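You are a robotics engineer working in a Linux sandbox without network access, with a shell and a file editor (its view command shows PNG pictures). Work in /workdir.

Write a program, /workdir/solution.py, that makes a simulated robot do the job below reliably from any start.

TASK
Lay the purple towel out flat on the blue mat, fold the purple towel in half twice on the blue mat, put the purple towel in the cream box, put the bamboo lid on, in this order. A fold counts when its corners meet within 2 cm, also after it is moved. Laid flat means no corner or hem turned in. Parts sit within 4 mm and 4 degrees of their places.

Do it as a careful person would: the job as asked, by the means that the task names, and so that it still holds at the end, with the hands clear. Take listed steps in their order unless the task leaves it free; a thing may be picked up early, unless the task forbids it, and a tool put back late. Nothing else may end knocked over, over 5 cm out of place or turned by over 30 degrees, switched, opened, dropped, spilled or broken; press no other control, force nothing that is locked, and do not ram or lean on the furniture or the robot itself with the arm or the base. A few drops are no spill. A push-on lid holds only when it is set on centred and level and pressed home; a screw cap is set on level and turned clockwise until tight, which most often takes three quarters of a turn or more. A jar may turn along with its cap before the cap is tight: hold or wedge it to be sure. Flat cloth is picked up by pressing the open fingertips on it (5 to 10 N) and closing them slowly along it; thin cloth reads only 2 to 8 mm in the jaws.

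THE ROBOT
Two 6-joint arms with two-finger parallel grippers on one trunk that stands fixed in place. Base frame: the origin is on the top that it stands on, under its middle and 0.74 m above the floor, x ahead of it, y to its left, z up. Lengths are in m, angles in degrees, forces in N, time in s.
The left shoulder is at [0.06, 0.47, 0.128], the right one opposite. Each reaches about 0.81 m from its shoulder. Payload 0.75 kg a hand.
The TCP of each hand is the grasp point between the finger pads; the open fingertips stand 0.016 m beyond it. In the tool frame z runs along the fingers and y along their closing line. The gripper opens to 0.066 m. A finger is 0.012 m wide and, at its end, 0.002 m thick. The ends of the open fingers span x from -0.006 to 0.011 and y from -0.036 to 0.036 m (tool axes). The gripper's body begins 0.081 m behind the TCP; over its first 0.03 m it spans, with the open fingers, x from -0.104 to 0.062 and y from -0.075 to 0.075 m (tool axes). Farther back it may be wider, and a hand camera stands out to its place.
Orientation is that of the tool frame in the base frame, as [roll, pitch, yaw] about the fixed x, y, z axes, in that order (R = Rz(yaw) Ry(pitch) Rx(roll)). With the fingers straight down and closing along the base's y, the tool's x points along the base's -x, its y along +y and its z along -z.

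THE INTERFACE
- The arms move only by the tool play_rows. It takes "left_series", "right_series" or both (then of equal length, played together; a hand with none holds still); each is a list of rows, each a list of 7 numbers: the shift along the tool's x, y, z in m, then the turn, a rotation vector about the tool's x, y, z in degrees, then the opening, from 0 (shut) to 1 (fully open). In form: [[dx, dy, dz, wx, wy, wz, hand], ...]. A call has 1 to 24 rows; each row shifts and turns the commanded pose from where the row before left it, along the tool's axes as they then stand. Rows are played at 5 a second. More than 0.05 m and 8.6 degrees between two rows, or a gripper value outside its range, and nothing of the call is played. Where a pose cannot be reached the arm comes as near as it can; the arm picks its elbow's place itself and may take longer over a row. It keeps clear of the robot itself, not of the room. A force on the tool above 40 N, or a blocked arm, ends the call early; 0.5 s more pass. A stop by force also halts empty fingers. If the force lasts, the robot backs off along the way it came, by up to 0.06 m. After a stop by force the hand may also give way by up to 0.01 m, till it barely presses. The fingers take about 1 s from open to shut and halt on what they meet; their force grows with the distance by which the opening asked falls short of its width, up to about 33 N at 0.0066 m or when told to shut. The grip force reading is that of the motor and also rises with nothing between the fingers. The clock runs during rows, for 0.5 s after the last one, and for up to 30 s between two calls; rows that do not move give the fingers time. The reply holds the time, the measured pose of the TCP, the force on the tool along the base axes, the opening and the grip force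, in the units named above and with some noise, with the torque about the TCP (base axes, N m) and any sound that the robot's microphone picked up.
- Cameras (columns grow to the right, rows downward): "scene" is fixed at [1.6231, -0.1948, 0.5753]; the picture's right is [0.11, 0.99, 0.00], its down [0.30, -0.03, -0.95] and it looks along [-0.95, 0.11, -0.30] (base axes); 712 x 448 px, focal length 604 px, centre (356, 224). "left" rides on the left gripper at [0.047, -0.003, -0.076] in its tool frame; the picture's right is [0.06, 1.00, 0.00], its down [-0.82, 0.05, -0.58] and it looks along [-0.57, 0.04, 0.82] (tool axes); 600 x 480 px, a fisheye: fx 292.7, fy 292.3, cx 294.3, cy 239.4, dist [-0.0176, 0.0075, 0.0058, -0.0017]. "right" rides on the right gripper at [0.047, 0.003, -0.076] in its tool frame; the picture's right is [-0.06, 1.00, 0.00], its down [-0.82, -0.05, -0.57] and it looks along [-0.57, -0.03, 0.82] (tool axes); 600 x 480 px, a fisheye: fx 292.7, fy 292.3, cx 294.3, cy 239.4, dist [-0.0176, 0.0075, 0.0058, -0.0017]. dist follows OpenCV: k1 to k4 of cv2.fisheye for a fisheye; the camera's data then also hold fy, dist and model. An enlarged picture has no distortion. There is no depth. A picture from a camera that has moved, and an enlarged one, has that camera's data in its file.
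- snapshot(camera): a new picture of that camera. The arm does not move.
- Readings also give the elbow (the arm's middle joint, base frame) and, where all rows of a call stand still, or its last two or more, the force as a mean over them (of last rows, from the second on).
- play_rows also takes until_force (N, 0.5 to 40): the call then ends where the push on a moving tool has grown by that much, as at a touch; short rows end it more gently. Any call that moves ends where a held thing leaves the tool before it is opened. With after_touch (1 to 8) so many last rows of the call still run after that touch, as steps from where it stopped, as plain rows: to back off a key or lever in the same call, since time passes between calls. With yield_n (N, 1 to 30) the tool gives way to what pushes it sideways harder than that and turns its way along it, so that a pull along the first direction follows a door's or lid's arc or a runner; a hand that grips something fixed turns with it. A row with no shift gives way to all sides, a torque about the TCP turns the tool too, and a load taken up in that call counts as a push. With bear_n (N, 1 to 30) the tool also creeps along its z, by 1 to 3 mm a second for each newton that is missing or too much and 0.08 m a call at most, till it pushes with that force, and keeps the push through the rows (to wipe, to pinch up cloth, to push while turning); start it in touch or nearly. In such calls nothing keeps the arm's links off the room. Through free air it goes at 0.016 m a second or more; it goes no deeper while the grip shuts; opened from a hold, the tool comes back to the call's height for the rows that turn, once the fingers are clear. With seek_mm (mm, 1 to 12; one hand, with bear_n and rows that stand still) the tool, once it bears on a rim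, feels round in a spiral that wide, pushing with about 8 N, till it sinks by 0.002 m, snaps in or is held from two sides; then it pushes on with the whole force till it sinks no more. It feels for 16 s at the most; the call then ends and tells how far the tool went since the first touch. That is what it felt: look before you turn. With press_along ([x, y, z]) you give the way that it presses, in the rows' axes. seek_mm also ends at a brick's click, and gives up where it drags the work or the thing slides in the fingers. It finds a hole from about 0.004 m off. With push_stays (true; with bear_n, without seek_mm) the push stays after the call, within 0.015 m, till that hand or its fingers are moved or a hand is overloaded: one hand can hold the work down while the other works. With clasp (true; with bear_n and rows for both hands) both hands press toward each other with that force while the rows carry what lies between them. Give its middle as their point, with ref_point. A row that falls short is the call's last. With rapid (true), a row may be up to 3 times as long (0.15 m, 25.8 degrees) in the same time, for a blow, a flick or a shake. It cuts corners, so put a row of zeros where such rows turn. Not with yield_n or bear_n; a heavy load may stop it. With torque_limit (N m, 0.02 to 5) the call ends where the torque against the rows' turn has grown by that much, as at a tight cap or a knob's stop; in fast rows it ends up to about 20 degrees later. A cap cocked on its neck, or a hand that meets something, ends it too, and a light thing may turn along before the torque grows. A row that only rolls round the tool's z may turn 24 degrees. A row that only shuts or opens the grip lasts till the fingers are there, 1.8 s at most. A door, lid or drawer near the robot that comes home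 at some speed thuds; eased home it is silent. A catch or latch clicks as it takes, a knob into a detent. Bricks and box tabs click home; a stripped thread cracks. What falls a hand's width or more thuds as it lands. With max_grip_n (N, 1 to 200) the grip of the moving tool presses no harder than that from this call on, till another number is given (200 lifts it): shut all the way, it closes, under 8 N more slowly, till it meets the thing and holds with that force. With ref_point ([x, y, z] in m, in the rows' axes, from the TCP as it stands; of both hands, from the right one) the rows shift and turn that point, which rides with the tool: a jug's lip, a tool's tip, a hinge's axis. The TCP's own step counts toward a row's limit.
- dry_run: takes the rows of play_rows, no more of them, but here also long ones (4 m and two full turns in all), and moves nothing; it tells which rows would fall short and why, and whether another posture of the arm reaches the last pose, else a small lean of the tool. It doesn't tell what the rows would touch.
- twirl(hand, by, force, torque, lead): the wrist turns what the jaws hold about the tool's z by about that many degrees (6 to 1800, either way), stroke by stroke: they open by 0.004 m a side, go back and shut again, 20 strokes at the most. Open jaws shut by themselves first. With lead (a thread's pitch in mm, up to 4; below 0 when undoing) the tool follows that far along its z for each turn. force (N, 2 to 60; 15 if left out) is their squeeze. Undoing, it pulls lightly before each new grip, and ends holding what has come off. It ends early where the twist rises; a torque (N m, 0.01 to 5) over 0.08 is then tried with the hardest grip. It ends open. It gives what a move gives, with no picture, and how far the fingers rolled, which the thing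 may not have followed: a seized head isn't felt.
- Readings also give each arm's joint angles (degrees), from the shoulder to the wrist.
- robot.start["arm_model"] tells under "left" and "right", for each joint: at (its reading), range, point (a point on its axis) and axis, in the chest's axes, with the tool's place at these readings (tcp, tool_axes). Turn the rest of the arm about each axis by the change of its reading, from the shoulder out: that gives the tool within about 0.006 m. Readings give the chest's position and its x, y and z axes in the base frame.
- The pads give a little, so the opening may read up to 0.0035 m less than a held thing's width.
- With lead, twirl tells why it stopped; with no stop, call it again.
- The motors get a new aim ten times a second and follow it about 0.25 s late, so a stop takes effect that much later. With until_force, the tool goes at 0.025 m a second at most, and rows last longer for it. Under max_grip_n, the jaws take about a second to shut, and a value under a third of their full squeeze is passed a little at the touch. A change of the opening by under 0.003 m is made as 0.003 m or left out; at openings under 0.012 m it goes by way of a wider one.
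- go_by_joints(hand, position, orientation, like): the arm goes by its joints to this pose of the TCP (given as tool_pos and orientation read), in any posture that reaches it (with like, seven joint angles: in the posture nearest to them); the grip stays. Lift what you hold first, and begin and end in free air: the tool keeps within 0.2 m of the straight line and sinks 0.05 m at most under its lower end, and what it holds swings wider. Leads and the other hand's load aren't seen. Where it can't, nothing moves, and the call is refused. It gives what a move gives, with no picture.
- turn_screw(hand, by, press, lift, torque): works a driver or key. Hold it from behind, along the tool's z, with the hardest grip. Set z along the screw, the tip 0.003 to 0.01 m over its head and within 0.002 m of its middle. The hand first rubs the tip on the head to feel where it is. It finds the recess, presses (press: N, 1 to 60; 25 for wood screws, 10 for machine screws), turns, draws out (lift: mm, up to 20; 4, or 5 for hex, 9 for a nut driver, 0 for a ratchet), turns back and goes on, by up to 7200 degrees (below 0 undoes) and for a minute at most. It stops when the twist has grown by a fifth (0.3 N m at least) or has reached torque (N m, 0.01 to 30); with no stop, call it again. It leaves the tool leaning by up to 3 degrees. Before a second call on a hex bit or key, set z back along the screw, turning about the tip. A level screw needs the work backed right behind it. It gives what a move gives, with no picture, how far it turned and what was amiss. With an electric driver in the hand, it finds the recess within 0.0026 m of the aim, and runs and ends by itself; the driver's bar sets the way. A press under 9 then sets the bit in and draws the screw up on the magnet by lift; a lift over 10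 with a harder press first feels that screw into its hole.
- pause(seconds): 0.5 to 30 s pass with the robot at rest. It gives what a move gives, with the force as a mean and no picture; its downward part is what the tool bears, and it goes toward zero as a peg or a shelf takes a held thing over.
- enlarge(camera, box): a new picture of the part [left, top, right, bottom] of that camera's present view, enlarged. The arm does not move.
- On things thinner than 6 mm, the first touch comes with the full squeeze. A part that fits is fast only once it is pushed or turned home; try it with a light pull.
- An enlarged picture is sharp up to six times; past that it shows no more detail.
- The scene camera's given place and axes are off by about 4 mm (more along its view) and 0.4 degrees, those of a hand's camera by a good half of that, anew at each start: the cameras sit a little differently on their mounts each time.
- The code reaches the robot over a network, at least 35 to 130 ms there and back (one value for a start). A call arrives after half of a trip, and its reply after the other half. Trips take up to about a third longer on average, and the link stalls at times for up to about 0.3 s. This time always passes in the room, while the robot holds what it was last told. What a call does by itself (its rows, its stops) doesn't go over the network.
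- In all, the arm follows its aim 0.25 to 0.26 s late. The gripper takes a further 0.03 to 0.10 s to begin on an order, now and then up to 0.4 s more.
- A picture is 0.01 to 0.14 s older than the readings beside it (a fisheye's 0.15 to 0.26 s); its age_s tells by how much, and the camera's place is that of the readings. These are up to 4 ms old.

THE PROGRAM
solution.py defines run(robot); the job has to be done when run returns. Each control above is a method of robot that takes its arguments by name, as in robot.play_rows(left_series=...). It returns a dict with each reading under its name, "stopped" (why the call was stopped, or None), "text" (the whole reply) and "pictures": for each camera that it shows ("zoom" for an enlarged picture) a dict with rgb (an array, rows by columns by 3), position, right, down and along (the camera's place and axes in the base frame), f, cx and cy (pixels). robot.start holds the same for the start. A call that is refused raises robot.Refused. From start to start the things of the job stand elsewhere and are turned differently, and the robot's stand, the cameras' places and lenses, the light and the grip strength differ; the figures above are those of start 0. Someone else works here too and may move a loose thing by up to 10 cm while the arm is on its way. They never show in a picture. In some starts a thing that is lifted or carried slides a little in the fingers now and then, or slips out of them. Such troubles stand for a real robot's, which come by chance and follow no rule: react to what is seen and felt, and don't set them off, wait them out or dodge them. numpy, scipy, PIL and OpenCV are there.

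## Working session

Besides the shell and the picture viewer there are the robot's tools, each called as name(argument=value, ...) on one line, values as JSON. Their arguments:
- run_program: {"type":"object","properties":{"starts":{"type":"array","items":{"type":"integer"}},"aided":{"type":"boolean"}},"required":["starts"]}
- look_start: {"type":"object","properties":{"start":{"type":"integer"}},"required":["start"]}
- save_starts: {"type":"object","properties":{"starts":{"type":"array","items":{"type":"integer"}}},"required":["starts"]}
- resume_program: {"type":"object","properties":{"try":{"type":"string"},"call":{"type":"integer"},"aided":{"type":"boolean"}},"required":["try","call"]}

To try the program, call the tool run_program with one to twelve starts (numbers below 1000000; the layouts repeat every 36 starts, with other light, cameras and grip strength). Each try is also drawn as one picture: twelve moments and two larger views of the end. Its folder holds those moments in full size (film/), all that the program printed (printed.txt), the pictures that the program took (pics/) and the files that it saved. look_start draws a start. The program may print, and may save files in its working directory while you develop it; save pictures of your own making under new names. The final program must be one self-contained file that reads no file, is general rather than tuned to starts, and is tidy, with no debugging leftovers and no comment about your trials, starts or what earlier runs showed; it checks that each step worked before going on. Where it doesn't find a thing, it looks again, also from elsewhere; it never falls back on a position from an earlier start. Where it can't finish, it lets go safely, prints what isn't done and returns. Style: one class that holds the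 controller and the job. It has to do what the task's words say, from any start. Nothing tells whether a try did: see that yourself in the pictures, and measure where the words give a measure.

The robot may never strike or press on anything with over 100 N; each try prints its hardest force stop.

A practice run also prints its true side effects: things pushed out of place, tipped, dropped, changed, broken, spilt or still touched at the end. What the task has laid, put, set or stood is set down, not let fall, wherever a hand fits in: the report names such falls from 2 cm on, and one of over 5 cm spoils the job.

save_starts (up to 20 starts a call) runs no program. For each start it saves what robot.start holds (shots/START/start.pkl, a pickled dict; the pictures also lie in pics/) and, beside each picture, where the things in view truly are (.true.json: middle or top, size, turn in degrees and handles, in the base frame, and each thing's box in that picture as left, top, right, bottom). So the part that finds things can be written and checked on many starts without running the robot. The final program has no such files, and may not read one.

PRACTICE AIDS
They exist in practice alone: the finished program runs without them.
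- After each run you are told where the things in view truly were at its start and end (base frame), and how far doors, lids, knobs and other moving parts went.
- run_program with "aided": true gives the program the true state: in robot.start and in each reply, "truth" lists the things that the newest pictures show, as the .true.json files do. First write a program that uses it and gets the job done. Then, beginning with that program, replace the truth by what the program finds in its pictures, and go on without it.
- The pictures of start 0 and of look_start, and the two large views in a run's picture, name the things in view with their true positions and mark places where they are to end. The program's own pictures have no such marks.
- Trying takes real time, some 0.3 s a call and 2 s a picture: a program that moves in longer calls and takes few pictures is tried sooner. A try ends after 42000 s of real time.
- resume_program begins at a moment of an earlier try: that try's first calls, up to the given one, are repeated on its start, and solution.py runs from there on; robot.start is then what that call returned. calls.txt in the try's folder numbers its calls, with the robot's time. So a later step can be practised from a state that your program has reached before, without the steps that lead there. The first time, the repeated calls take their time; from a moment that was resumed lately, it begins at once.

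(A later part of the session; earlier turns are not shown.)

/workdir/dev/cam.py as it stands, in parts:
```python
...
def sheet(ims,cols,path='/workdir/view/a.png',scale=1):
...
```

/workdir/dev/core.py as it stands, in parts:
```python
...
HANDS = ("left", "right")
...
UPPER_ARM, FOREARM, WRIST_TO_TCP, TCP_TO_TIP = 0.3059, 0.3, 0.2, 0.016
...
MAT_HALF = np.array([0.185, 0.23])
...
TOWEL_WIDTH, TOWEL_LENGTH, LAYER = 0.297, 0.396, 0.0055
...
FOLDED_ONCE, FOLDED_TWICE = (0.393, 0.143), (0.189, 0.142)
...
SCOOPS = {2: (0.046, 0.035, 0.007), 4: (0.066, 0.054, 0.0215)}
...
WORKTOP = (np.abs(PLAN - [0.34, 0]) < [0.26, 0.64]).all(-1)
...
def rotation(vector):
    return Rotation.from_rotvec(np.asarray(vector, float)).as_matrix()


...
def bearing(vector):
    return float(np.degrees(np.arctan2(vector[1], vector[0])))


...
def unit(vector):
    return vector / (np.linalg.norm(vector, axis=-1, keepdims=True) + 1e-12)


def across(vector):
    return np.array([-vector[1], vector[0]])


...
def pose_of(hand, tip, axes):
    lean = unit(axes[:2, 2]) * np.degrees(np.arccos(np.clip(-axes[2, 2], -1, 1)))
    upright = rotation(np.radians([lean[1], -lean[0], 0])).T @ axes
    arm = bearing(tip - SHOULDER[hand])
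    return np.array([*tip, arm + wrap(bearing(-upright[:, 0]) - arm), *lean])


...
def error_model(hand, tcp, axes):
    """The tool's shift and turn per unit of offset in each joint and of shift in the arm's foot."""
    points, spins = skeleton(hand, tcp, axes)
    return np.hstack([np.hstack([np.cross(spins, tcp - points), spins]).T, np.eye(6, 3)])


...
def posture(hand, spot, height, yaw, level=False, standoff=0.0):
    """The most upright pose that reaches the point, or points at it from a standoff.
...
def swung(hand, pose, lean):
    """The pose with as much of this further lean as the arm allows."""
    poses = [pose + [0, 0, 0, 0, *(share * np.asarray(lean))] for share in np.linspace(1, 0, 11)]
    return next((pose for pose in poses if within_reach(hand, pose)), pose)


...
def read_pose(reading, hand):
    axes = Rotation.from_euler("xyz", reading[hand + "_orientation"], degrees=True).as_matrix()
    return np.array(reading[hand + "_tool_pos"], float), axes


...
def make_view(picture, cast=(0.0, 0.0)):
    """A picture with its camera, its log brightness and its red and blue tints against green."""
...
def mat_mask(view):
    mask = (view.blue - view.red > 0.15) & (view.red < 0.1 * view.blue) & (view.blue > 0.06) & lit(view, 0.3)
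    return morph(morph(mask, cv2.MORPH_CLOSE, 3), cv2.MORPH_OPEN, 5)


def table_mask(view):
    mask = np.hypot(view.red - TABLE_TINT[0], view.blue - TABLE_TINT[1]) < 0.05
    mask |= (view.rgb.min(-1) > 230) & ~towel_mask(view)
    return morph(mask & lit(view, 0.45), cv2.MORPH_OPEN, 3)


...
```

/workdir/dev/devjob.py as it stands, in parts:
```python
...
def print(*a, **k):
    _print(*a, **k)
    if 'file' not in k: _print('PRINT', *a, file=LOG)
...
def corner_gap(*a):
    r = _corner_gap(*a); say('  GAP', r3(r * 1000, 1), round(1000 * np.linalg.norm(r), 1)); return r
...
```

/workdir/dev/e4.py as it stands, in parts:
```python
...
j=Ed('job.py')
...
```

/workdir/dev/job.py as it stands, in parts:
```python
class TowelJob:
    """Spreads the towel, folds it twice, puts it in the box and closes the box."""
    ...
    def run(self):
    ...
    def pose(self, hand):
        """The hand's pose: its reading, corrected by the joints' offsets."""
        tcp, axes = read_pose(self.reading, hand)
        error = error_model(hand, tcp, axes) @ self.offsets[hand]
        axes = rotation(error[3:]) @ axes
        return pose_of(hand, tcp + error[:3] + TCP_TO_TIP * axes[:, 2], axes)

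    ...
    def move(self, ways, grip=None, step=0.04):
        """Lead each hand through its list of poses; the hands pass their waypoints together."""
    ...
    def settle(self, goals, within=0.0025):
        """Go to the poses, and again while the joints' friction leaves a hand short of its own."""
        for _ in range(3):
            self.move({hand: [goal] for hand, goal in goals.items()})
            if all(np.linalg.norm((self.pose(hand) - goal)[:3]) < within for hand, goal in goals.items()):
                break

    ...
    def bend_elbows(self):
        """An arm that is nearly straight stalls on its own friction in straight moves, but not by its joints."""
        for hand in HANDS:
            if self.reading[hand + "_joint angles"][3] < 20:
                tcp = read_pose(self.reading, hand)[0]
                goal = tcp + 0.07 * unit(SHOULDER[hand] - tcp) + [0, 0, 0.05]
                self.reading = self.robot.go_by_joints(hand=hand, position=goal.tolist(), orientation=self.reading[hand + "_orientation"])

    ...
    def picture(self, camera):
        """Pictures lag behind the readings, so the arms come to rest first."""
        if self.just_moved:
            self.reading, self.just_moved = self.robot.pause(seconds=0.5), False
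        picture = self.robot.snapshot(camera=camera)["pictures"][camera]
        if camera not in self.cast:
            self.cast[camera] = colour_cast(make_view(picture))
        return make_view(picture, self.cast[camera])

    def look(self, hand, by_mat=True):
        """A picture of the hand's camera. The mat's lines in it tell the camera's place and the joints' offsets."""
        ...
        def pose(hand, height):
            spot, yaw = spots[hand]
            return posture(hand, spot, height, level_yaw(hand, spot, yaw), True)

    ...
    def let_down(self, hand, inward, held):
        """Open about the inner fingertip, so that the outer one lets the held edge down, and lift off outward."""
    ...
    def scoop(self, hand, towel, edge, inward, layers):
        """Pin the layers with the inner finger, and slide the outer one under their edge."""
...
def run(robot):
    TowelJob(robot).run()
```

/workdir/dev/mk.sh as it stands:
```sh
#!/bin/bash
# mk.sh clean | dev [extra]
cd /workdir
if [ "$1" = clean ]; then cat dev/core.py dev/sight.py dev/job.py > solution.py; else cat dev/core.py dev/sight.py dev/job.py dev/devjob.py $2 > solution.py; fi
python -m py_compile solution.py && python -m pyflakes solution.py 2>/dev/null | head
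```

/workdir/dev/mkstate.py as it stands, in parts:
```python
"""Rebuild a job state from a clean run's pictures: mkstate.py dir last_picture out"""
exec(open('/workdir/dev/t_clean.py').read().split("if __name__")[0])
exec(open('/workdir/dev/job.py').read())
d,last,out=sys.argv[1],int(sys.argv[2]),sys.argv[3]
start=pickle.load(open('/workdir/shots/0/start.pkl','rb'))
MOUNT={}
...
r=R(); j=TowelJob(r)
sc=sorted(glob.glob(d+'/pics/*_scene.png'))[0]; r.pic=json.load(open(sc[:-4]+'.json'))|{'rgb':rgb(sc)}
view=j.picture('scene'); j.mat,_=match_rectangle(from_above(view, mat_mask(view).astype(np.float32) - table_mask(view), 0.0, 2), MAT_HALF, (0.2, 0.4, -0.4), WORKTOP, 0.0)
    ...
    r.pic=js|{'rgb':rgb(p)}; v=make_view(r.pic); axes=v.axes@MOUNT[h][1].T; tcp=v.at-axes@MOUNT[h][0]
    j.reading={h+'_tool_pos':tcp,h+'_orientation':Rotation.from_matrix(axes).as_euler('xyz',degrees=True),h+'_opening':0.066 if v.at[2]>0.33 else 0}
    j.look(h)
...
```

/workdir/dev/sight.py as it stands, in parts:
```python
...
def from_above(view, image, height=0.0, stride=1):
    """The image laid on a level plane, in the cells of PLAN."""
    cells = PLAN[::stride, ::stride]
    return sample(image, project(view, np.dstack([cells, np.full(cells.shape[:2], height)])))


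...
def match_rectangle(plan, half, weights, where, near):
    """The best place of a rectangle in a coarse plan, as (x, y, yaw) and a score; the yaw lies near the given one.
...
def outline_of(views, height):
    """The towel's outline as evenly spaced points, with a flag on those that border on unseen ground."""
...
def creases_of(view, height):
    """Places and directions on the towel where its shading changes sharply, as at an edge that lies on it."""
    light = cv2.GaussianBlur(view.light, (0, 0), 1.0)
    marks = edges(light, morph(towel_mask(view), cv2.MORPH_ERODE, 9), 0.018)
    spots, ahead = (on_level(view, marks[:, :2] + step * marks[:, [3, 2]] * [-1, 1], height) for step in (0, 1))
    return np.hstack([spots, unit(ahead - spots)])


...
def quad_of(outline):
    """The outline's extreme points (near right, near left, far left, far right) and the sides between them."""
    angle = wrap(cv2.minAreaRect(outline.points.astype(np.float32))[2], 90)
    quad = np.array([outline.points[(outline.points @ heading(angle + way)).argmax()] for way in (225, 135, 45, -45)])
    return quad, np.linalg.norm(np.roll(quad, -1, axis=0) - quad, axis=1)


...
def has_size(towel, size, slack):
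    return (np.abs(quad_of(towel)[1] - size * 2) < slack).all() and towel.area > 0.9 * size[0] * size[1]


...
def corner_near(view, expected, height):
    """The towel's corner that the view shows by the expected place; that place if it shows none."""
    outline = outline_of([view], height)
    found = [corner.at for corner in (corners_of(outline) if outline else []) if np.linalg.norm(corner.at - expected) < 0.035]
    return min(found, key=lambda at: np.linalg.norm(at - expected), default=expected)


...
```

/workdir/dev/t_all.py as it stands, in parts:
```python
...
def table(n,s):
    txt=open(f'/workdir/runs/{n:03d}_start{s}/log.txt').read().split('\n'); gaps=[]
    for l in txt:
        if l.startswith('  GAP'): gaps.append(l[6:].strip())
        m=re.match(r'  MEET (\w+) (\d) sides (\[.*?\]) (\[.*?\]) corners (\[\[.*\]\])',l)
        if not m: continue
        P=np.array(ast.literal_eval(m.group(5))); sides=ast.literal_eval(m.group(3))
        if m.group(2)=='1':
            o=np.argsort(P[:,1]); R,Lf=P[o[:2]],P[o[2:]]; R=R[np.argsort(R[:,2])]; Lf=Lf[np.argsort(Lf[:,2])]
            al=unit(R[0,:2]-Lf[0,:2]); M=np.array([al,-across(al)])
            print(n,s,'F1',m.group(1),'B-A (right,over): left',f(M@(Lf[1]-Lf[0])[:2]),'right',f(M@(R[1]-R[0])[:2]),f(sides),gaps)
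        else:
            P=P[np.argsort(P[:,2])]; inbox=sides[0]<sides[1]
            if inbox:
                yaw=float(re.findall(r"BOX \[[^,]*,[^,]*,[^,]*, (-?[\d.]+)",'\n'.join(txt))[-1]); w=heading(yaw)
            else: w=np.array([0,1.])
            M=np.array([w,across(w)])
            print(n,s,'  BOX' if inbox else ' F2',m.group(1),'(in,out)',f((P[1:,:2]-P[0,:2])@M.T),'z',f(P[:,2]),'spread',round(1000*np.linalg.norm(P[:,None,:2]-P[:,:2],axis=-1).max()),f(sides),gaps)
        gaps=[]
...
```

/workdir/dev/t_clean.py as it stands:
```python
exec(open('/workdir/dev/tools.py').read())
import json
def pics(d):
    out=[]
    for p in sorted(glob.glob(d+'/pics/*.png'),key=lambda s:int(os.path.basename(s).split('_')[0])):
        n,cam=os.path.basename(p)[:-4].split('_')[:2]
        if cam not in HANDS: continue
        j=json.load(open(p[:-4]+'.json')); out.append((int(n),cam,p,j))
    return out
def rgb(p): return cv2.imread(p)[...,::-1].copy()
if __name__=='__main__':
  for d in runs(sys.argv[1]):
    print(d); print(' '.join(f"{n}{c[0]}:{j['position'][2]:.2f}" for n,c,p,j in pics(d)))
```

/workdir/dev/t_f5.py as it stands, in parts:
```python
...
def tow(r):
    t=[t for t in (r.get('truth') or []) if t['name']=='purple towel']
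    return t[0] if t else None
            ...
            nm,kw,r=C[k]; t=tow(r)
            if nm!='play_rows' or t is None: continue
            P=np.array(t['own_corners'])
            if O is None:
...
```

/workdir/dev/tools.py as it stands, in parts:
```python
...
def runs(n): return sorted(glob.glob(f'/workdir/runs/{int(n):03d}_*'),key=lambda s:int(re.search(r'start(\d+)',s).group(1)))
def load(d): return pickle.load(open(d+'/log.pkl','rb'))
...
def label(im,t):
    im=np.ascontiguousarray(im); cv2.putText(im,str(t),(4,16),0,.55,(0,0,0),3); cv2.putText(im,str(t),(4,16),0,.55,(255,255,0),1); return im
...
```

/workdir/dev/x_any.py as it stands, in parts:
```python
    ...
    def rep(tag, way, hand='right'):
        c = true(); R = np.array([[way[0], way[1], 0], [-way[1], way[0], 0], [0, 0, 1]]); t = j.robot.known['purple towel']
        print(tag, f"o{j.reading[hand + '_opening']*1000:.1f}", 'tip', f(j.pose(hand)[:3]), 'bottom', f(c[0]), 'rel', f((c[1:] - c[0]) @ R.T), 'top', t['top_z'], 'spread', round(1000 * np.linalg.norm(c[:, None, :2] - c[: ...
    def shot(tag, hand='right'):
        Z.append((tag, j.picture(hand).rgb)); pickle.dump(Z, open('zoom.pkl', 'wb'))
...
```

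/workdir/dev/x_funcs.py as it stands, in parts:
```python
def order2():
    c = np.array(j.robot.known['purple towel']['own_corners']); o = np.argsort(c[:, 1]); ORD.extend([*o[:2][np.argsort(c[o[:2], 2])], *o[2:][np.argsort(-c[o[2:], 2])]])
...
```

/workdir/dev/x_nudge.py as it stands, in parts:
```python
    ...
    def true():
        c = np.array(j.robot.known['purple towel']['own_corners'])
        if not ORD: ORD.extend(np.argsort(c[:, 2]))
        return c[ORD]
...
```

View /workdir/view/a.png

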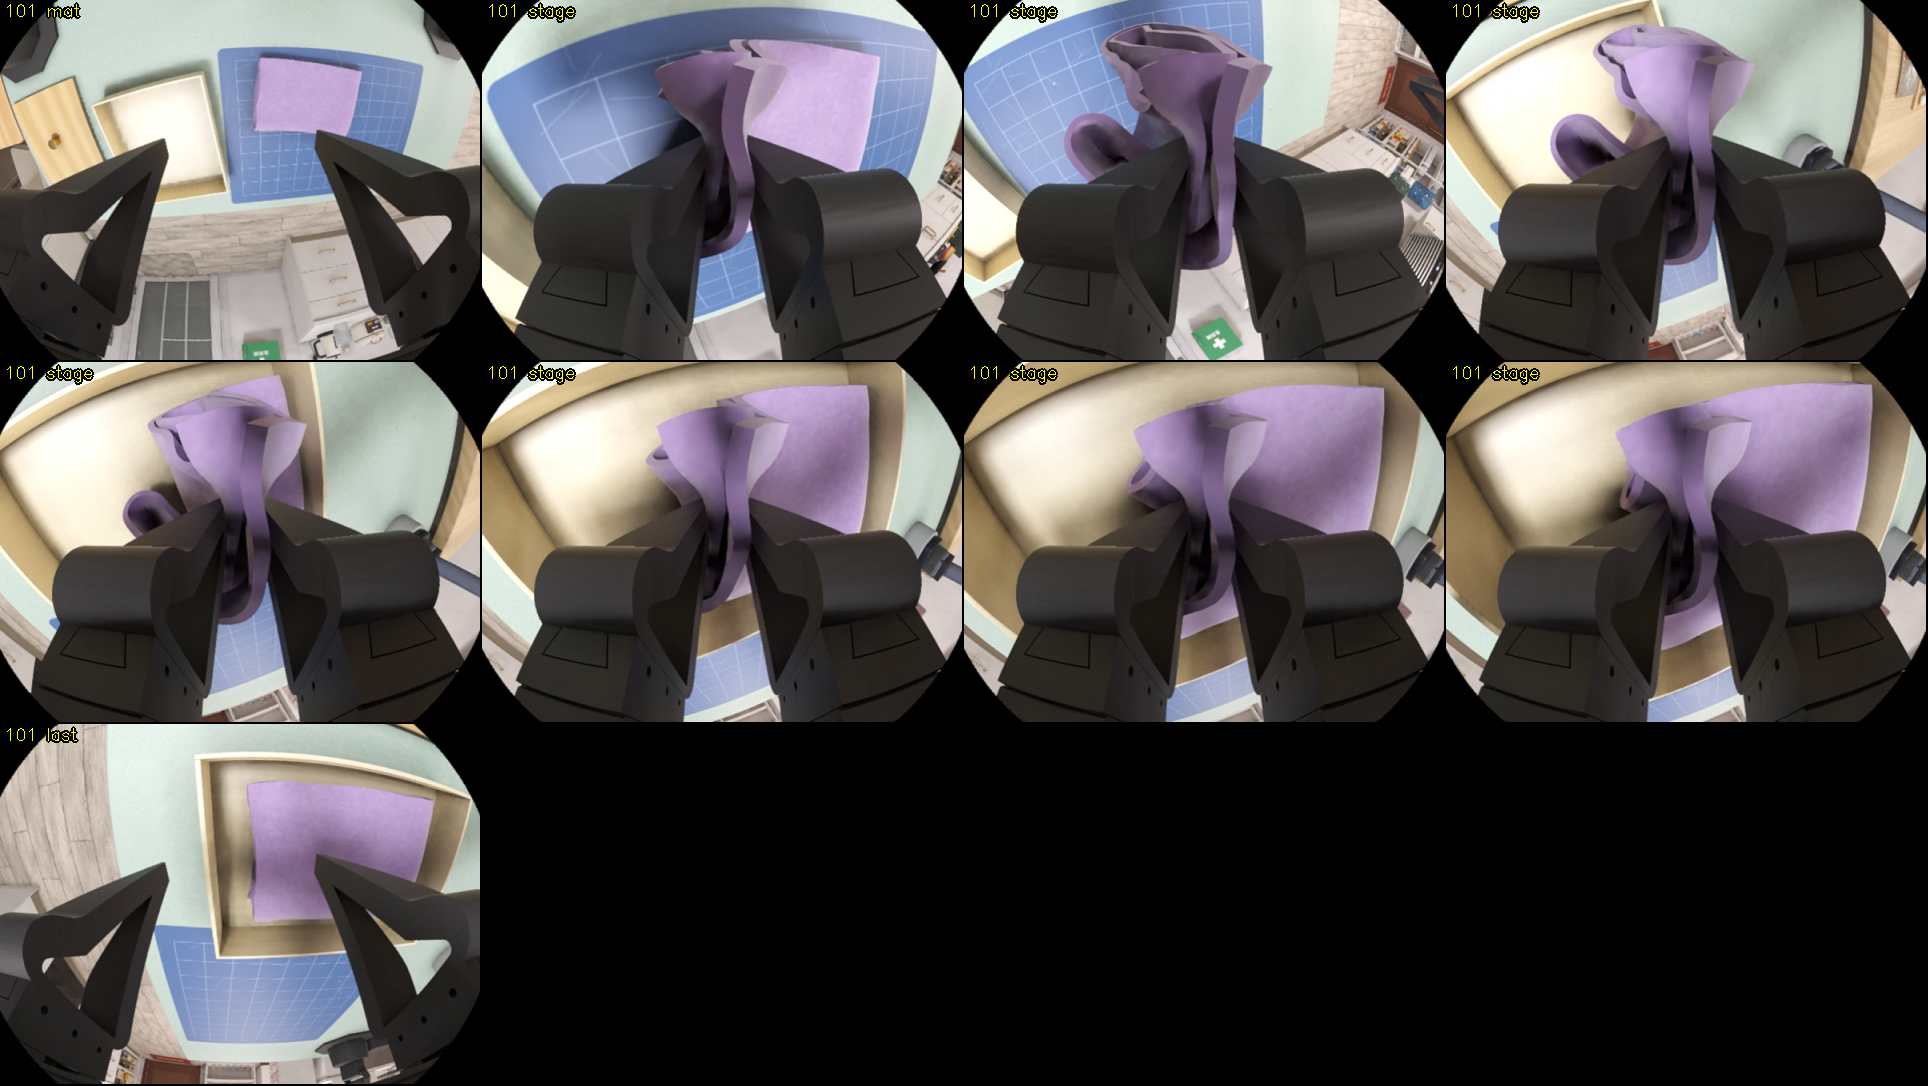

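```bash
cd /workdir/dev; cat t_f5.py; cat > t_f6.py <<'E'
exec(open('/workdir/dev/tools.py').read())
f=lambda a: str((np.asarray(a)*1000).round(1).tolist()).replace(', ',' ')
def P(r,h):
    tcp,axes=read_pose(r,h); e=error_model(h,tcp,axes)@r['offsets'][h]; axes=rotation(e[3:])@axes
    return pose_of(h,tcp+e[:3]+TCP_TO_TIP*axes[:,2],axes)
for n in sys.argv[1:]:
  for d in runs(n):
    V,C=load(d); txt=open(d+'/log.txt').read()
    for m in re.finditer(r'STEP fold_across at #(\d+)',txt):
        a=int(m.group(1)); m2=re.search(r'STEP \w+ at #(\d+)',txt[m.end():]); 
        if not m2: continue
        b=int(m2.group(1))
        def tc(i):
            for k in range(i,-1,-1):
                t=[t for t in (C[k][2].get('truth') or []) if t['name']=='purple towel']
                if t: return np.array(t[0]['own_corners'])
        c0=tc(a-1); o=np.argsort(c0[:,0]); near=sorted(o[:2],key=lambda i:-c0[i,1]); far=sorted(o[2:],key=lambda i:-c0[i,1])
        al=unit(c0[near[1],:2]-c0[near[0],:2]); M=np.array([al,-across(al)])
        calls=[i for i in range(a,b) if C[i][0]=='play_rows']; pin=[i for i in calls if 'bear_n' in C[i][1]]
        if not pin: continue
        rel=[i for i in calls if i>pin[0] and 'left_series' in C[i][1] and len(C[i][1]['left_series'])==1 and abs(C[i][1]['left_series'][0][6]-0.4)<1e-6]
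        if not rel: continue
        rel=rel[0]; c1=tc(min(b+4,len(C)-1))
        out=f'{n} {d.split("start")[1]} skew {f(M[0]@(c0[far,:2]-c0[near,:2]).T)}'
        for k,h in enumerate(HANDS):
            p0,p1=P(C[pin[0]][2],h),P(C[rel-1][2],h)
            out+=f' |{h[0]} pinch {f(M@(p0[:2]-c0[far[k],:2]))} rel {f(M@(p1[:2]-c0[near[k],:2]))} moved {f(M@(c1-c0)[near[k],:2])} s {f(M@(c1[far[k],:2]-c1[near[k],:2]))}'
        print(out)
E
python t_f6.py 65 77 82 93
```

```text
exec(open('/workdir/dev/t_fold.py').read().split("if __name__")[0])
f=lambda a: str((np.asarray(a)*1000).round().astype(int).tolist()).replace(', ',' ')
def tow(r):
    t=[t for t in (r.get('truth') or []) if t['name']=='purple towel']
    return t[0] if t else None
name,hand=sys.argv[1],sys.argv[2]
for a in sys.argv[3:]:
  n,_,only=a.partition(':')
  for d in runs(n):
    s=int(d.split('start')[1])
    if only and int(only)!=s: continue
    V,C=load(d); S=steps(int(n),s)
    for i,(m,c) in enumerate(S):
        if m!=name: continue
        end=next((c2 for m2,c2 in S[i+1:] if m2 in('survey','recover','put_lid_on')),len(C))
        print('==',n,s,c,'matoff',f(matoff(V))); O=None
        for k in range(c,end):
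            nm,kw,r=C[k]; t=tow(r)
            if nm!='play_rows' or t is None: continue
            P=np.array(t['own_corners'])
            if O is None:
                if name=='fold_along': o=np.argsort(P[:,1]); O=[*o[:2][np.argsort(P[o[:2],2])],*o[2:][np.argsort(-P[o[2:],2])]]
                else: O=np.argsort(P[:,2])
            P=P[O]; tcp,ax=read_pose(r,hand); e=error_model(hand,tcp,ax)@r['offsets'][hand]; ax=rotation(e[3:])@ax; p=pose_of(hand,tcp+e[:3]+TCP_TO_TIP*ax[:,2],ax); p[:2]-=matoff(V)[:2]
            print(k,'tip',f(p[:3]),p[3:].round().astype(int),f"o{r[hand+'_opening']*1000:.1f}",'Ar',f(P[0]),'Br',f(P[1]-P[0]),'Bl',f(P[2]-P[0]),'Al',f(P[3]-P[0]),'| Al-tip',f(P[3]-p[:3]),'top',t['top_z'])Traceback (most recent call last):
  File "/workdir/dev/t_f6.py", line 8, in <module>
    V,C=load(d); txt=open(d+'/log.txt').read()
        ~~~~^^^
  File "<string>", line 6, in load
FileNotFoundError: [Errno 2] No such file or directory: '/workdir/runs/065_start44/log.pkl'
```

```bash
cd /workdir/dev; ls ../runs/*/log.pkl | sed 's/.*runs.//;s/.log.pkl//' | tr '\n' ' '; df -h /workdir | tail -1; python t_f6.py 77 82 93 2>&1 | tail -20
```

```text
004_start0 004_start3 004_start5 005_start0 005_start1 005_start2 005_start3 005_start4 005_start5 005_start6 005_start9 006_start0 006_start1 006_start2 006_start3 006_start4 006_start5 007_start0 007_start1 007_start2 007_start3 008_start0 008_start1 008_start2 008_start3 008_start4 008_start5 009_start5 010_start5 011_start10 011_start11 011_start12 011_start13 011_start14 011_start15 011_start16 011_start17 013_start10 013_start13 013_start15 013_start16 013_start18 013_start21 013_start22 013_start23 014_start26 014_start28 016_start33 017_start33 018_start33 019_start33 020_start33 021_start33 022_start33 023_start33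 024_start33 025_start33 026_start33 027_start33 028_start33 029_start33 030_start33 031_start33 032_start33 033_start33 034_start33 035_start33 036_start33 037_start33 038_start33 039_start33 040_start33 041_start33 042_start33 043_start33 044_start33 045_start33 047_start8 048_start8 049_start8 050_start8 052_start15 054_start15 055_start15 056_start15 057_start15 058_start15 060_start42 061_start42 062_start42 063_start42 064_start42 066_start42 067_start44 068_start44 069_start44 070_start44 071_start46 072_start46 073_start46 074_start40 075_start40 076_start40 078_start40 079_start40 080_start40 081_start40 082_start52 082_start53 082_start54 082_start55 083_start52 084_start52 085_start52 086_start52 087_start40 088_start52 089_start52 090_start52 091_start52 092_start40 093_start56 093_start57 093_start58 093_start59 094_start52 095_start56 095_start57 095_start58 095_start59 096_start56 096_start57 096_start58 096_start59 097_start53 097_start57 099_start110 100_start110 101_start110 /dev/vda        252G  4.8G   77G   6% /
Traceback (most recent call last):
  File "/workdir/dev/t_f6.py", line 8, in <module>
    V,C=load(d); txt=open(d+'/log.txt').read()
        ~~~~^^^
  File "<string>", line 6, in load
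FileNotFoundError: [Errno 2] No such file or directory: '/workdir/runs/077_start48/log.pkl'
```

```bash
cd /workdir/dev; python t_f6.py 82 93 2>&1 | tail -20
```

```text
82 52 skew [0.6 -6.4] |l pinch [20.6 10.0] rel [24.5 -50.8] moved [-2.6 -20.2] s [13.0 0.9] |r pinch [-31.9 12.8] rel [-15.0 -35.0] moved [-2.9 -2.2] s [9.3 -4.4]
82 53 skew [0.3 9.6] |l pinch [23.4 10.9] rel [27.7 -52.5] moved [-6.2 -20.7] s [14.2 3.2] |r pinch [-23.3 12.8] rel [-3.6 -38.9] moved [1.5 -9.1] s [10.9 -1.6]
82 53 skew [1.0 -4.0] |l pinch [21.6 12.1] rel [34.1 -46.3] moved [3.0 -16.0] s [11.0 6.0] |r pinch [-19.6 9.2] rel [-5.5 -46.4] moved [2.0 -13.0] s [10.0 -5.0]
82 54 skew [-1.5 1.5] |l pinch [18.3 7.4] rel [22.4 -53.8] moved [-2.3 -19.0] s [7.0 0.9] |r pinch [-32.8 8.7] rel [-13.3 -47.8] moved [0.8 -14.0] s [6.0 -0.1]
82 55 skew [3.7 -0.5] |l pinch [21.7 15.4] rel [30.6 -48.4] moved [-0.2 -19.0] s [15.8 4.7] |r pinch [-26.3 10.1] rel [-9.1 -40.7] moved [-0.4 -13.0] s [9.2 -3.6]
82 55 skew [-1.2 -8.2] |l pinch [19.1 14.2] rel [28.9 -44.6] moved [-1.1 -17.0] s [12.0 4.9] |r pinch [-18.2 10.8] rel [-9.7 -37.7] moved [-1.1 -12.0] s [6.0 -5.0]
93 56 skew [2.4 -4.1] |l pinch [20.6 10.1] rel [27.8 -50.6] moved [-1.6 -18.4] s [17.7 3.4] |r pinch [-27.3 8.7] rel [-7.6 -37.8] moved [-2.6 -3.4] s [14.5 -3.1]
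93 57 skew [5.7 2.7] |l pinch [19.8 13.1] rel [30.1 -52.7] moved [-2.6 -17.1] s [15.0 -0.7] |r pinch [-30.3 10.8] rel [-6.9 -38.9] moved [-1.8 -10.0] s [13.0 0.3]
93 58 skew [2.3 -6.9] |l pinch [20.9 6.3] rel [26.8 -56.4] moved [-1.5 -18.2] s [12.7 4.1] |r pinch [-30.1 10.2] rel [-14.2 -43.7] moved [-2.5 -6.2] s [10.4 -4.1]
93 59 skew [-5.7 6.6] |l pinch [24.5 6.2] rel [23.5 -59.7] moved [-7.5 -21.5] s [9.0 -0.6] |r pinch [-25.0 12.1] rel [-5.2 -38.1] moved [2.8 -3.2] s [8.8 -2.6]
93 59 skew [-1.0 -6.0] |l pinch [25.3 4.2] rel [27.2 -55.9] moved [-2.0 -20.0] s [5.0 2.0] |r pinch [-23.1 9.3] rel [-9.7 -40.5] moved [-2.0 -9.0] s [4.0 3.0]
```

```bash
cd /workdir; cat > dev/t_replay.py <<'E'
"""Replay the corner checks of clean runs from their pictures: t_replay.py run..."""
exec(open('/workdir/dev/t_clean.py').read().split("if __name__")[0])
exec(open('/workdir/dev/job.py').read())
f=lambda a: str((np.asarray(a)*1000).round().astype(int).tolist()).replace(', ',' ')
start=pickle.load(open('/workdir/shots/0/start.pkl','rb')); MOUNT={}
for h in HANDS:
    tcp,axes=read_pose(start,h); v=make_view(start['pictures'][h]); MOUNT[h]=((v.at-tcp)@axes,axes.T@v.axes)
class R:
    start={}; Refused=Exception
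    def snapshot(s,camera): return {'pictures':{camera:s.pic}}
def views(d):
    r=R(); j=TowelJob(r)
    sc=sorted(glob.glob(d+'/pics/*_scene.png'))[0]; r.pic=json.load(open(sc[:-4]+'.json'))|{'rgb':rgb(sc)}
    view=j.picture('scene'); j.mat,_=match_rectangle(from_above(view, mat_mask(view).astype(np.float32) - table_mask(view), 0.0, 2), MAT_HALF, (0.2, 0.4, -0.4), WORKTOP, 0.0)
    out=[]
    for n,h,p,js in pics(d)[2:]:
        r.pic=js|{'rgb':rgb(p)}; v=make_view(r.pic); axes=v.axes@MOUNT[h][1].T; tcp=v.at-axes@MOUNT[h][0]
        j.reading={h+'_tool_pos':tcp,h+'_orientation':Rotation.from_matrix(axes).as_euler('xyz',degrees=True),h+'_opening':0.066 if v.at[2]>0.33 else 0}
        out.append((n,h,j.look(h)))
    return out
def check(towel,v,index,folds):
    quad=quad_of(towel)[0]; sides=np.array(sorted(quad[[index-1,index-3]]-quad[index],key=np.linalg.norm))
    try: return corner_gap(v,quad[index],unit(sides),LAYER*2**folds),np.linalg.norm(sides,axis=1)
    except Setback: return np.zeros(2),np.zeros(2)
if __name__=='__main__':
  ims=[]
  for run_ in sys.argv[1:]:
    for d in runs(run_):
        V=views(d); s=d.split('start')[1]
        for i,(n,h,v) in enumerate(V[:-1]):
            if h!='right' or v.at[2]<0.33: continue
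            pair=V[i-1][1]=='left' and V[i-1][2].at[2]>0.33 and n-V[i-1][0]==1
            nx=V[i+1]; close=0.18<nx[2].at[2]<0.24
            if pair:
                t=outline_of([V[i-1][2],v],4*LAYER)
                if t is not None and has_size(t,FOLDED_TWICE,0.03) and 0.19<V[i-2][2].at[2]<0.23:
                    g,L_=check(t,nx[2],0,2) if close and nx[1]=='right' else (np.zeros(2),np.zeros(2))
                    print(s,n,' F2',f(quad_of(t)[1]),'gap',f(g),'hidden',f(2*L_[1]-g[1]-0.361),'creases',max(len(creases_of(u,4*LAYER)) for u in (V[i-1][2],v)),'area',round(t.area,4))
                    ims.append(label((nx[2] if close else v).rgb[20:320,150:600].copy(),f'{s} {n} F2'))
                elif close and nx[1]=='left':
                    t=outline_of([V[i-1][2],v],2*LAYER); print(s,n,'F1',f(quad_of(t)[1]),f(check(t,nx[2],1,1)[0]),f(check(t,V[i+2][2],0,1)[0]))
            elif close and nx[1]=='right' and v.at[1]<-0.1 and V[i-1][2].at[2]<0.17 and V[i-1][1]=='right':
                t=outline_of([v],0.004+4*LAYER)
                if t is not None and t.area>0.015:
                    print(s,n,'  BOX',f(quad_of(t)[1]),'gap',f(check(t,nx[2],3,2)[0])); ims.append(label(nx[2].rgb[20:320,150:600].copy(),f'{s} {n} BOX'))
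  sheet(ims,4)
E
time python dev/t_replay.py 98
```

```text
110 187 F1 [396 143 390 138] [-2 13] [-1 -3]
110 219  F2 [193 140 173 142] gap [0 0] hidden -361 creases 143 area 0.0269
110 495 F1 [396 140 391 141] [-8 17] [-3 -3]
110 526  F2 [192 145 189 136] gap [-1 -1] hidden 24 creases 25 area 0.0281
110 555   BOX [146 181 136 180] gap [-3 4]
117 125 F1 [392 138 391 137] [5 10] [-2 -4]
117 160  F2 [187 141 177 134] gap [2 17] hidden -4 creases 528 area 0.0265
117 514 F1 [393 138 392 142] [-2 13] [-3 -2]
117 545  F2 [191 138 175 142] gap [7 16] hidden 5 creases 151 area 0.0269
117 574   BOX [141 187 138 182] gap [11 15]
124 145 F1 [394 139 390 138] [-1 13] [-5 -3]
124 177  F2 [191 137 172 141] gap [0 0] hidden -361 creases 229 area 0.0264
124 323 F1 [394 141 388 137] [-7 11] [-5 -3]
124 355  F2 [188 140 184 140] gap [3 8] hidden 8 creases 165 area 0.0269
124 385   BOX [140 187 141 187] gap [-11 10]
131 184 F1 [397 138 390 144] [-2 10] [-3 -5]
131 216  F2 [195 144 183 141] gap [0 13] hidden 15 creases 89 area 0.028
131 248   BOX [146 190 144 176] gap [0 15]
real	0m32.823s
user	0m31.544s
sys	0m1.595s
```

View /workdir/view/a.png

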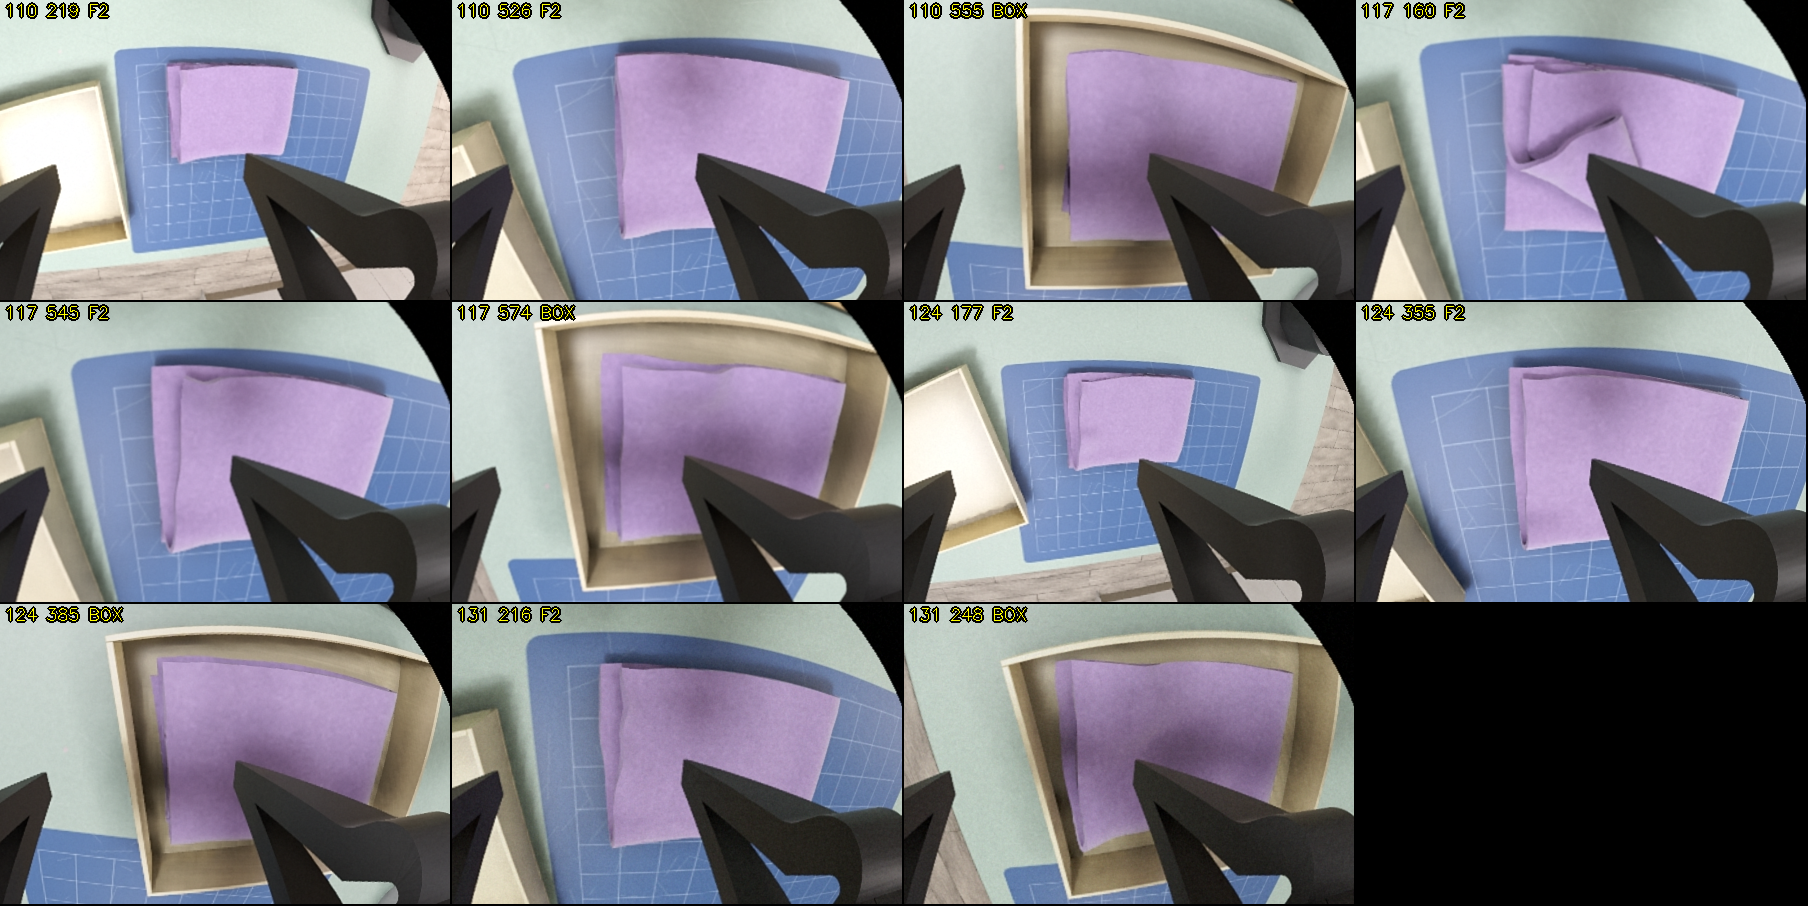

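```bash
cd /workdir; cat > dev/mkstate.py <<'E'
"""Rebuild a job state before fold 2 from a clean run's pictures: mkstate.py dir last_picture box"""
exec(open('/workdir/dev/t_replay.py').read().split("if __name__")[0])
d,last=sys.argv[1],int(sys.argv[2])
r=R(); j=TowelJob(r)
sc=sorted(glob.glob(d+'/pics/*_scene.png'))[0]; r.pic=json.load(open(sc[:-4]+'.json'))|{'rgb':rgb(sc)}
view=j.picture('scene'); j.mat,_=match_rectangle(from_above(view, mat_mask(view).astype(np.float32) - table_mask(view), 0.0, 2), MAT_HALF, (0.2, 0.4, -0.4), WORKTOP, 0.0)
V=[]
for n,h,p,js in pics(d)[2:]:
    if n>last: break
    r.pic=js|{'rgb':rgb(p)}; v=make_view(r.pic); axes=v.axes@MOUNT[h][1].T; tcp=v.at-axes@MOUNT[h][0]
    j.reading={h+'_tool_pos':tcp,h+'_orientation':Rotation.from_matrix(axes).as_euler('xyz',degrees=True),h+'_opening':0.066 if v.at[2]>0.33 else 0}
    V.append(j.look(h))
towel=outline_of(V[-4:-2],2*LAYER); print(f(quad_of(towel)[0]))
names=sorted(int(os.path.basename(p).split('_')[0]) for p in glob.glob(d+'/pics/*.png')); names=[n for n in names if n>0]
calls=[l.split() for l in open(d+'/calls.txt') if 'snapshot' in l]; assert len(calls)==len(names),(len(calls),len(names))
call=calls[names.index(last)]; print(call)
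st={k:v for k,v in vars(j).items() if k not in('robot','reading')}
st.update(box=np.array([*eval(sys.argv[3])[:2],0.055,eval(sys.argv[3])[2],0,0]),layered=True); pickle.dump((st,(towel,)),open(f'{d}/s{call[0]}.pkl','wb'))
E
python dev/mkstate.py runs/098_start117 130 "(0.367,-0.194,3)"; python dev/mkstate.py runs/098_start124 150 "(0.336,-0.181,14)"; python dev/mkstate.py runs/098_start110 191 "(0.372,-0.183,6)"
cat >> dev/x_funcs.py <<'E'
ARC = ((0.02, 0.035, 0, 0), (0.1, 0.065, 0, 0), (0.3, 0.11, 0, 0), (0.62, 0.12, 0, 0))
DOWN = ((0.04, 0.1, 0, 0), (0.015, 0.075, 0, 0), (0.004, 0.05, 0, 0))
def fold2(arc=ARC, down=DOWN, inset=0.05, short=0.0335, depth=None, pictures=True):
    towel = args[0]; j.look('left'); j.look('right'); order2(); Y = np.array([0, 1.]); c = true(); print('F1 right', f((c[1] - c[0])[:2]), 'left', f((c[2] - c[3])[:2]))
    if depth: SCOOPS[2] = (depth + 0.011, depth, 0.007)
    near_right, near_left, far_left, far_right = quad_of(towel)[0]
    along = unit(near_right + far_right - near_left - far_left); outward, yaw = across(along), bearing(across(along))
    j.scoop('left', towel, near_left + inset * unit(far_left - near_left), along, 2)
    start, corner = j.pose('left')[:2], near_right; offset = (inset - 0.003) * outward - short * along
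    def at(p, z, lean, twist): return swung('left', posture('left', p, z, yaw + twist), -lean * along)
    poses = [at(start + share * (corner + offset - start), *rest) for share, *rest in arc]
    for part in ([poses[:-1], poses[-1:]] if pictures else [poses]):
        j.move({'left': part}, grip=0); v = j.look('left'); Z.append(('arc', v.rgb)); rep('  arc', Y, 'left')
    corner = corner_near(v, corner, 2 * LAYER); print('  corner', f(corner - near_right), 'lean', j.pose('left')[4:].round())
    j.move({'left': [at(corner + offset - back * along, *rest) for back, *rest in down]})
    j.settle({'left': posture('left', corner + offset, 0.036, yaw)}); shot('low', 'left'); rep('  low', Y, 'left')
    j.let_down('left', -along, 0.006); j.move({'left': [posture('left', corner + [0.05, 0.03], 0.13, 0)]}, grip=1.0); shot('done', 'left'); rep('MAT', Y, 'left')
E
```

```text
Traceback (most recent call last):
  File "/workdir/dev/mkstate.py", line 2, in <module>
    exec(open('/workdir/dev/t_replay.py').read().split("if __name__")[0])
    ~~~~^^^^^^^^^^^^^^^^^^^^^^^^^^^^^^^^^^^^^^^^^^^^^^^^^^^^^^^^^^^^^^^^^
  File "<string>", line 2
    exec(open('/workdir/dev/t_clean.py').read().split("
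                                                      ^
SyntaxError: unterminated string literal (detected at line 2)
Traceback (most recent call last):
  File "/workdir/dev/mkstate.py", line 2, in <module>
    exec(open('/workdir/dev/t_replay.py').read().split("if __name__")[0])
    ~~~~^^^^^^^^^^^^^^^^^^^^^^^^^^^^^^^^^^^^^^^^^^^^^^^^^^^^^^^^^^^^^^^^^
  File "<string>", line 2
    exec(open('/workdir/dev/t_clean.py').read().split("
                                                      ^
SyntaxError: unterminated string literal (detected at line 2)
Traceback (most recent call last):
  File "/workdir/dev/mkstate.py", line 2, in <module>
    exec(open('/workdir/dev/t_replay.py').read().split("if __name__")[0])
    ~~~~^^^^^^^^^^^^^^^^^^^^^^^^^^^^^^^^^^^^^^^^^^^^^^^^^^^^^^^^^^^^^^^^^
  File "<string>", line 2
    exec(open('/workdir/dev/t_clean.py').read().split("
                                                      ^
SyntaxError: unterminated string literal (detected at line 2)
```

```bash
cd /workdir; sed -i "2s/.split(\"if __name__\")\[0\]/.rsplit(\"if __name__\",1)[0]/" dev/mkstate.py; python dev/mkstate.py runs/098_start117 130 "(0.367,-0.194,3)"; python dev/mkstate.py runs/098_start124 150 "(0.336,-0.181,14)"; python dev/mkstate.py runs/098_start110 191 "(0.372,-0.183,6)"; ls runs/098*/s*.pkl
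```

```text
[[229 -52] [257 339] [396 332] [366 -58]]
['113', '146.1', 's', 'snapshot']
[[230 -44] [229 350] [369 353] [367 -37]]
['128', '165.4', 's', 'snapshot']
[[237 -67] [237 330] [380 330] [374 -59]]
['164', '241.9', 's', 'snapshot']
runs/098_start110/s164.pkl
runs/098_start110/s472.pkl
runs/098_start117/s113.pkl
runs/098_start124/s128.pkl
```

```bash
cd /workdir/dev; cat > plan.json <<'E'
[["098_start117/s113","fold2()"],
 ["098_start117/s113","fold2(arc=((0.0,0.04,0,0),(0.06,0.09,0,0),(0.25,0.14,0,0),(0.5,0.158,0,0),(0.7,0.14,0,0)))"],
 ["098_start117/s113","fold2(arc=((0.02,0.035,0,0),(0.1,0.07,15,0),(0.3,0.12,45,0),(0.62,0.125,35,0)),down=((0.04,0.1,15,0),(0.015,0.075,5,0),(0.004,0.05,0,0)))"],
 ["098_start117/s113","fold2(inset=0.07)"]]
E
echo 0 > k.txt; ./mk.sh dev dev/x_any.py
```

```text
(no output)
```

resume_program(try="098_start117", call=113, aided=true)

```text
start 117: the program ran to its end; ended at 179 s after 25 calls; force stops 0; side effects: none; picture: runs/102_start117/film.png
truly, at the start (base frame, m): purple towel middle [0.408, 0.499, 0.025], its own corners [[0.399, 0.426, 0.002], [0.513, 0.526, 0.011], [0.297, 0.574, 0.003], [0.434, 0.417, 0.045]], 23% lying open; blue mat top [0.385, 0.155, 0.0], turned 90.0 degrees; cream box top [0.367, -0.194, 0.005], turned 93.0 degrees; cream box middle [0.367, -0.194, 0.028], turned 93.0 degrees; bamboo lid middle [0.325, -0.425, 0.017], turned 90.0 degrees
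truly, at the end (base frame, m): purple towel middle [0.296, 0.04, 0.012], its own corners [[0.218, -0.047, 0.008], [0.216, -0.055, 0.014], [0.212, -0.05, 0.021], [0.222, -0.04, 0.003]], 27% lying open; blue mat top [0.385, 0.155, 0.0], turned 90.0 degrees; cream box top [0.367, -0.194, 0.005], turned 93.0 degrees; cream box middle [0.367, -0.194, 0.028], turned 93.0 degrees; bamboo lid middle [0.325, -0.425, 0.017], turned 90.0 degrees
VARIANT ['098_start117/s113', 'fold2()']
F1 right [0 -6] left [4 -10]
  arc o6.8 tip [296 211 104] bottom [222 -40 4] rel [[-7 0 17] [239 -27 128] [276 -24 120]] top 0.133 spread 284
  arc o6.8 tip [290 105 121] bottom [222 -40 3] rel [[-7 0 18] [139 -19 147] [175 -22 136]] top 0.15 spread 183
  corner [-3 2] lean [ 0. -0.]
  low o6.8 tip [274 -20 35] bottom [222 -40 4] rel [[-7 1 15] [13 -3 58] [47 -3 45]] top 0.062 spread 54
MAT o66.1 tip [273 -26 121] bottom [222 -40 3] rel [[-7 4 5] [-15 6 11] [-10 10 18]] top 0.03 spread 16
```

resume_program(try="098_start117", call=113, aided=true)

```text
start 117: the program ran to its end; ended at 179 s after 25 calls; force stops 0; side effects: none; picture: runs/103_start117/film.png
truly, at the start (base frame, m): purple towel middle [0.408, 0.499, 0.025], its own corners [[0.399, 0.426, 0.002], [0.513, 0.526, 0.011], [0.297, 0.574, 0.003], [0.434, 0.417, 0.045]], 23% lying open; blue mat top [0.385, 0.155, 0.0], turned 90.0 degrees; cream box top [0.367, -0.194, 0.005], turned 93.0 degrees; cream box middle [0.367, -0.194, 0.028], turned 93.0 degrees; bamboo lid middle [0.325, -0.425, 0.017], turned 90.0 degrees
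truly, at the end (base frame, m): purple towel middle [0.297, 0.047, 0.012], its own corners [[0.22, -0.044, 0.009], [0.22, -0.049, 0.015], [0.216, -0.043, 0.023], [0.224, -0.037, 0.003]], 27% lying open; blue mat top [0.385, 0.155, 0.0], turned 90.0 degrees; cream box top [0.367, -0.194, 0.005], turned 93.0 degrees; cream box middle [0.367, -0.194, 0.028], turned 93.0 degrees; bamboo lid middle [0.325, -0.425, 0.017], turned 90.0 degrees
VARIANT ['098_start117/s113', 'fold2(arc=((0.0,0.04,0,0),(0.06,0.09,0,0),(0.25,0.14,0,0),(0.5,0.158,0,0),(0.7,0.14,0,0)))']
F1 right [0 -6] left [4 -10]
  arc o6.1 tip [291 145 152] bottom [224 -37 3] rel [[-6 -1 18] [170 -17 175] [211 -20 166]] top 0.179 spread 218
  arc o6.1 tip [288 78 140] bottom [224 -37 3] rel [[-6 -1 18] [106 -13 163] [144 -18 153]] top 0.167 spread 151
  corner [-1 7] lean [-0.  0.]
  low o6.1 tip [278 -15 35] bottom [224 -37 4] rel [[-6 1 15] [14 -2 56] [49 -4 45]] top 0.061 spread 55
MAT o66.1 tip [275 -21 122] bottom [224 -37 3] rel [[-7 4 6] [-12 4 12] [-6 8 20]] top 0.03 spread 13
```

resume_program(try="098_start117", call=113, aided=true)

```text
start 117: the program ran to its end; ended at 180 s after 26 calls; force stops 0; side effects: none; picture: runs/104_start117/film.png
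truly, at the start (base frame, m): purple towel middle [0.408, 0.499, 0.025], its own corners [[0.399, 0.426, 0.002], [0.513, 0.526, 0.011], [0.297, 0.574, 0.003], [0.434, 0.417, 0.045]], 23% lying open; blue mat top [0.385, 0.155, 0.0], turned 90.0 degrees; cream box top [0.367, -0.194, 0.005], turned 93.0 degrees; cream box middle [0.367, -0.194, 0.028], turned 93.0 degrees; bamboo lid middle [0.325, -0.425, 0.017], turned 90.0 degrees
truly, at the end (base frame, m): purple towel middle [0.296, 0.041, 0.012], its own corners [[0.218, -0.049, 0.009], [0.22, -0.052, 0.014], [0.215, -0.05, 0.023], [0.222, -0.042, 0.003]], 27% lying open; blue mat top [0.385, 0.155, 0.0], turned 90.0 degrees; cream box top [0.367, -0.194, 0.005], turned 93.0 degrees; cream box middle [0.367, -0.194, 0.028], turned 93.0 degrees; bamboo lid middle [0.325, -0.425, 0.017], turned 90.0 degrees
VARIANT ['098_start117/s113', 'fold2(arc=((0.02,0.035,0,0),(0.1,0.07,15,0),(0.3,0.12,45,0),(0.62,0.125,35,0)),down=((0.04,0.1,15,0),(0.015,0.075,5,0),(0.004,0.05,0,0)))']
F1 right [0 -6] left [4 -10]
  arc o6.5 tip [297 209 113] bottom [222 -42 4] rel [[-6 -1 17] [225 -25 118] [263 -25 138]] top 0.142 spread 270
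  arc o6.5 tip [292 104 127] bottom [222 -42 4] rel [[-6 -1 17] [116 -24 132] [160 -16 143]] top 0.147 spread 167
  corner [0 0] lean [ 3. 35.]
  low o6.5 tip [277 -20 37] bottom [222 -42 4] rel [[-6 0 16] [18 -3 58] [53 -8 45]] top 0.062 spread 60
MAT o66.1 tip [278 -24 128] bottom [222 -42 3] rel [[-7 4 6] [-10 2 11] [-8 7 20]] top 0.032 spread 11
```

resume_program(try="098_start117", call=113, aided=true)

```text
start 117: the program ran to its end; ended at 179 s after 25 calls; force stops 0; side effects: none; picture: runs/105_start117/film.png
truly, at the start (base frame, m): purple towel middle [0.408, 0.499, 0.025], its own corners [[0.399, 0.426, 0.002], [0.513, 0.526, 0.011], [0.297, 0.574, 0.003], [0.434, 0.417, 0.045]], 23% lying open; blue mat top [0.385, 0.155, 0.0], turned 90.0 degrees; cream box top [0.367, -0.194, 0.005], turned 93.0 degrees; cream box middle [0.367, -0.194, 0.028], turned 93.0 degrees; bamboo lid middle [0.325, -0.425, 0.017], turned 90.0 degrees
truly, at the end (base frame, m): purple towel middle [0.298, 0.04, 0.013], its own corners [[0.219, -0.047, 0.009], [0.222, -0.056, 0.013], [0.218, -0.051, 0.02], [0.223, -0.04, 0.003]], 26% lying open; blue mat top [0.385, 0.155, 0.0], turned 90.0 degrees; cream box top [0.367, -0.194, 0.005], turned 93.0 degrees; cream box middle [0.367, -0.194, 0.028], turned 93.0 degrees; bamboo lid middle [0.325, -0.425, 0.017], turned 90.0 degrees
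VARIANT ['098_start117/s113', 'fold2(inset=0.07)']
F1 right [0 -6] left [4 -10]
  arc o6.5 tip [316 209 103] bottom [223 -40 3] rel [[-6 -1 18] [248 -22 127] [287 -31 126]] top 0.132 spread 295
  arc o6.5 tip [311 103 120] bottom [223 -40 3] rel [[-6 -1 17] [139 -16 142] [180 -24 138]] top 0.148 spread 187
  corner [-2 2] lean [ 0. -0.]
  low o6.5 tip [297 -22 35] bottom [223 -40 4] rel [[-6 1 14] [6 -2 52] [43 -5 56]] top 0.064 spread 49
MAT o66.1 tip [278 -24 137] bottom [223 -40 3] rel [[-7 4 6] [-16 1 10] [-11 5 17]] top 0.035 spread 16
```

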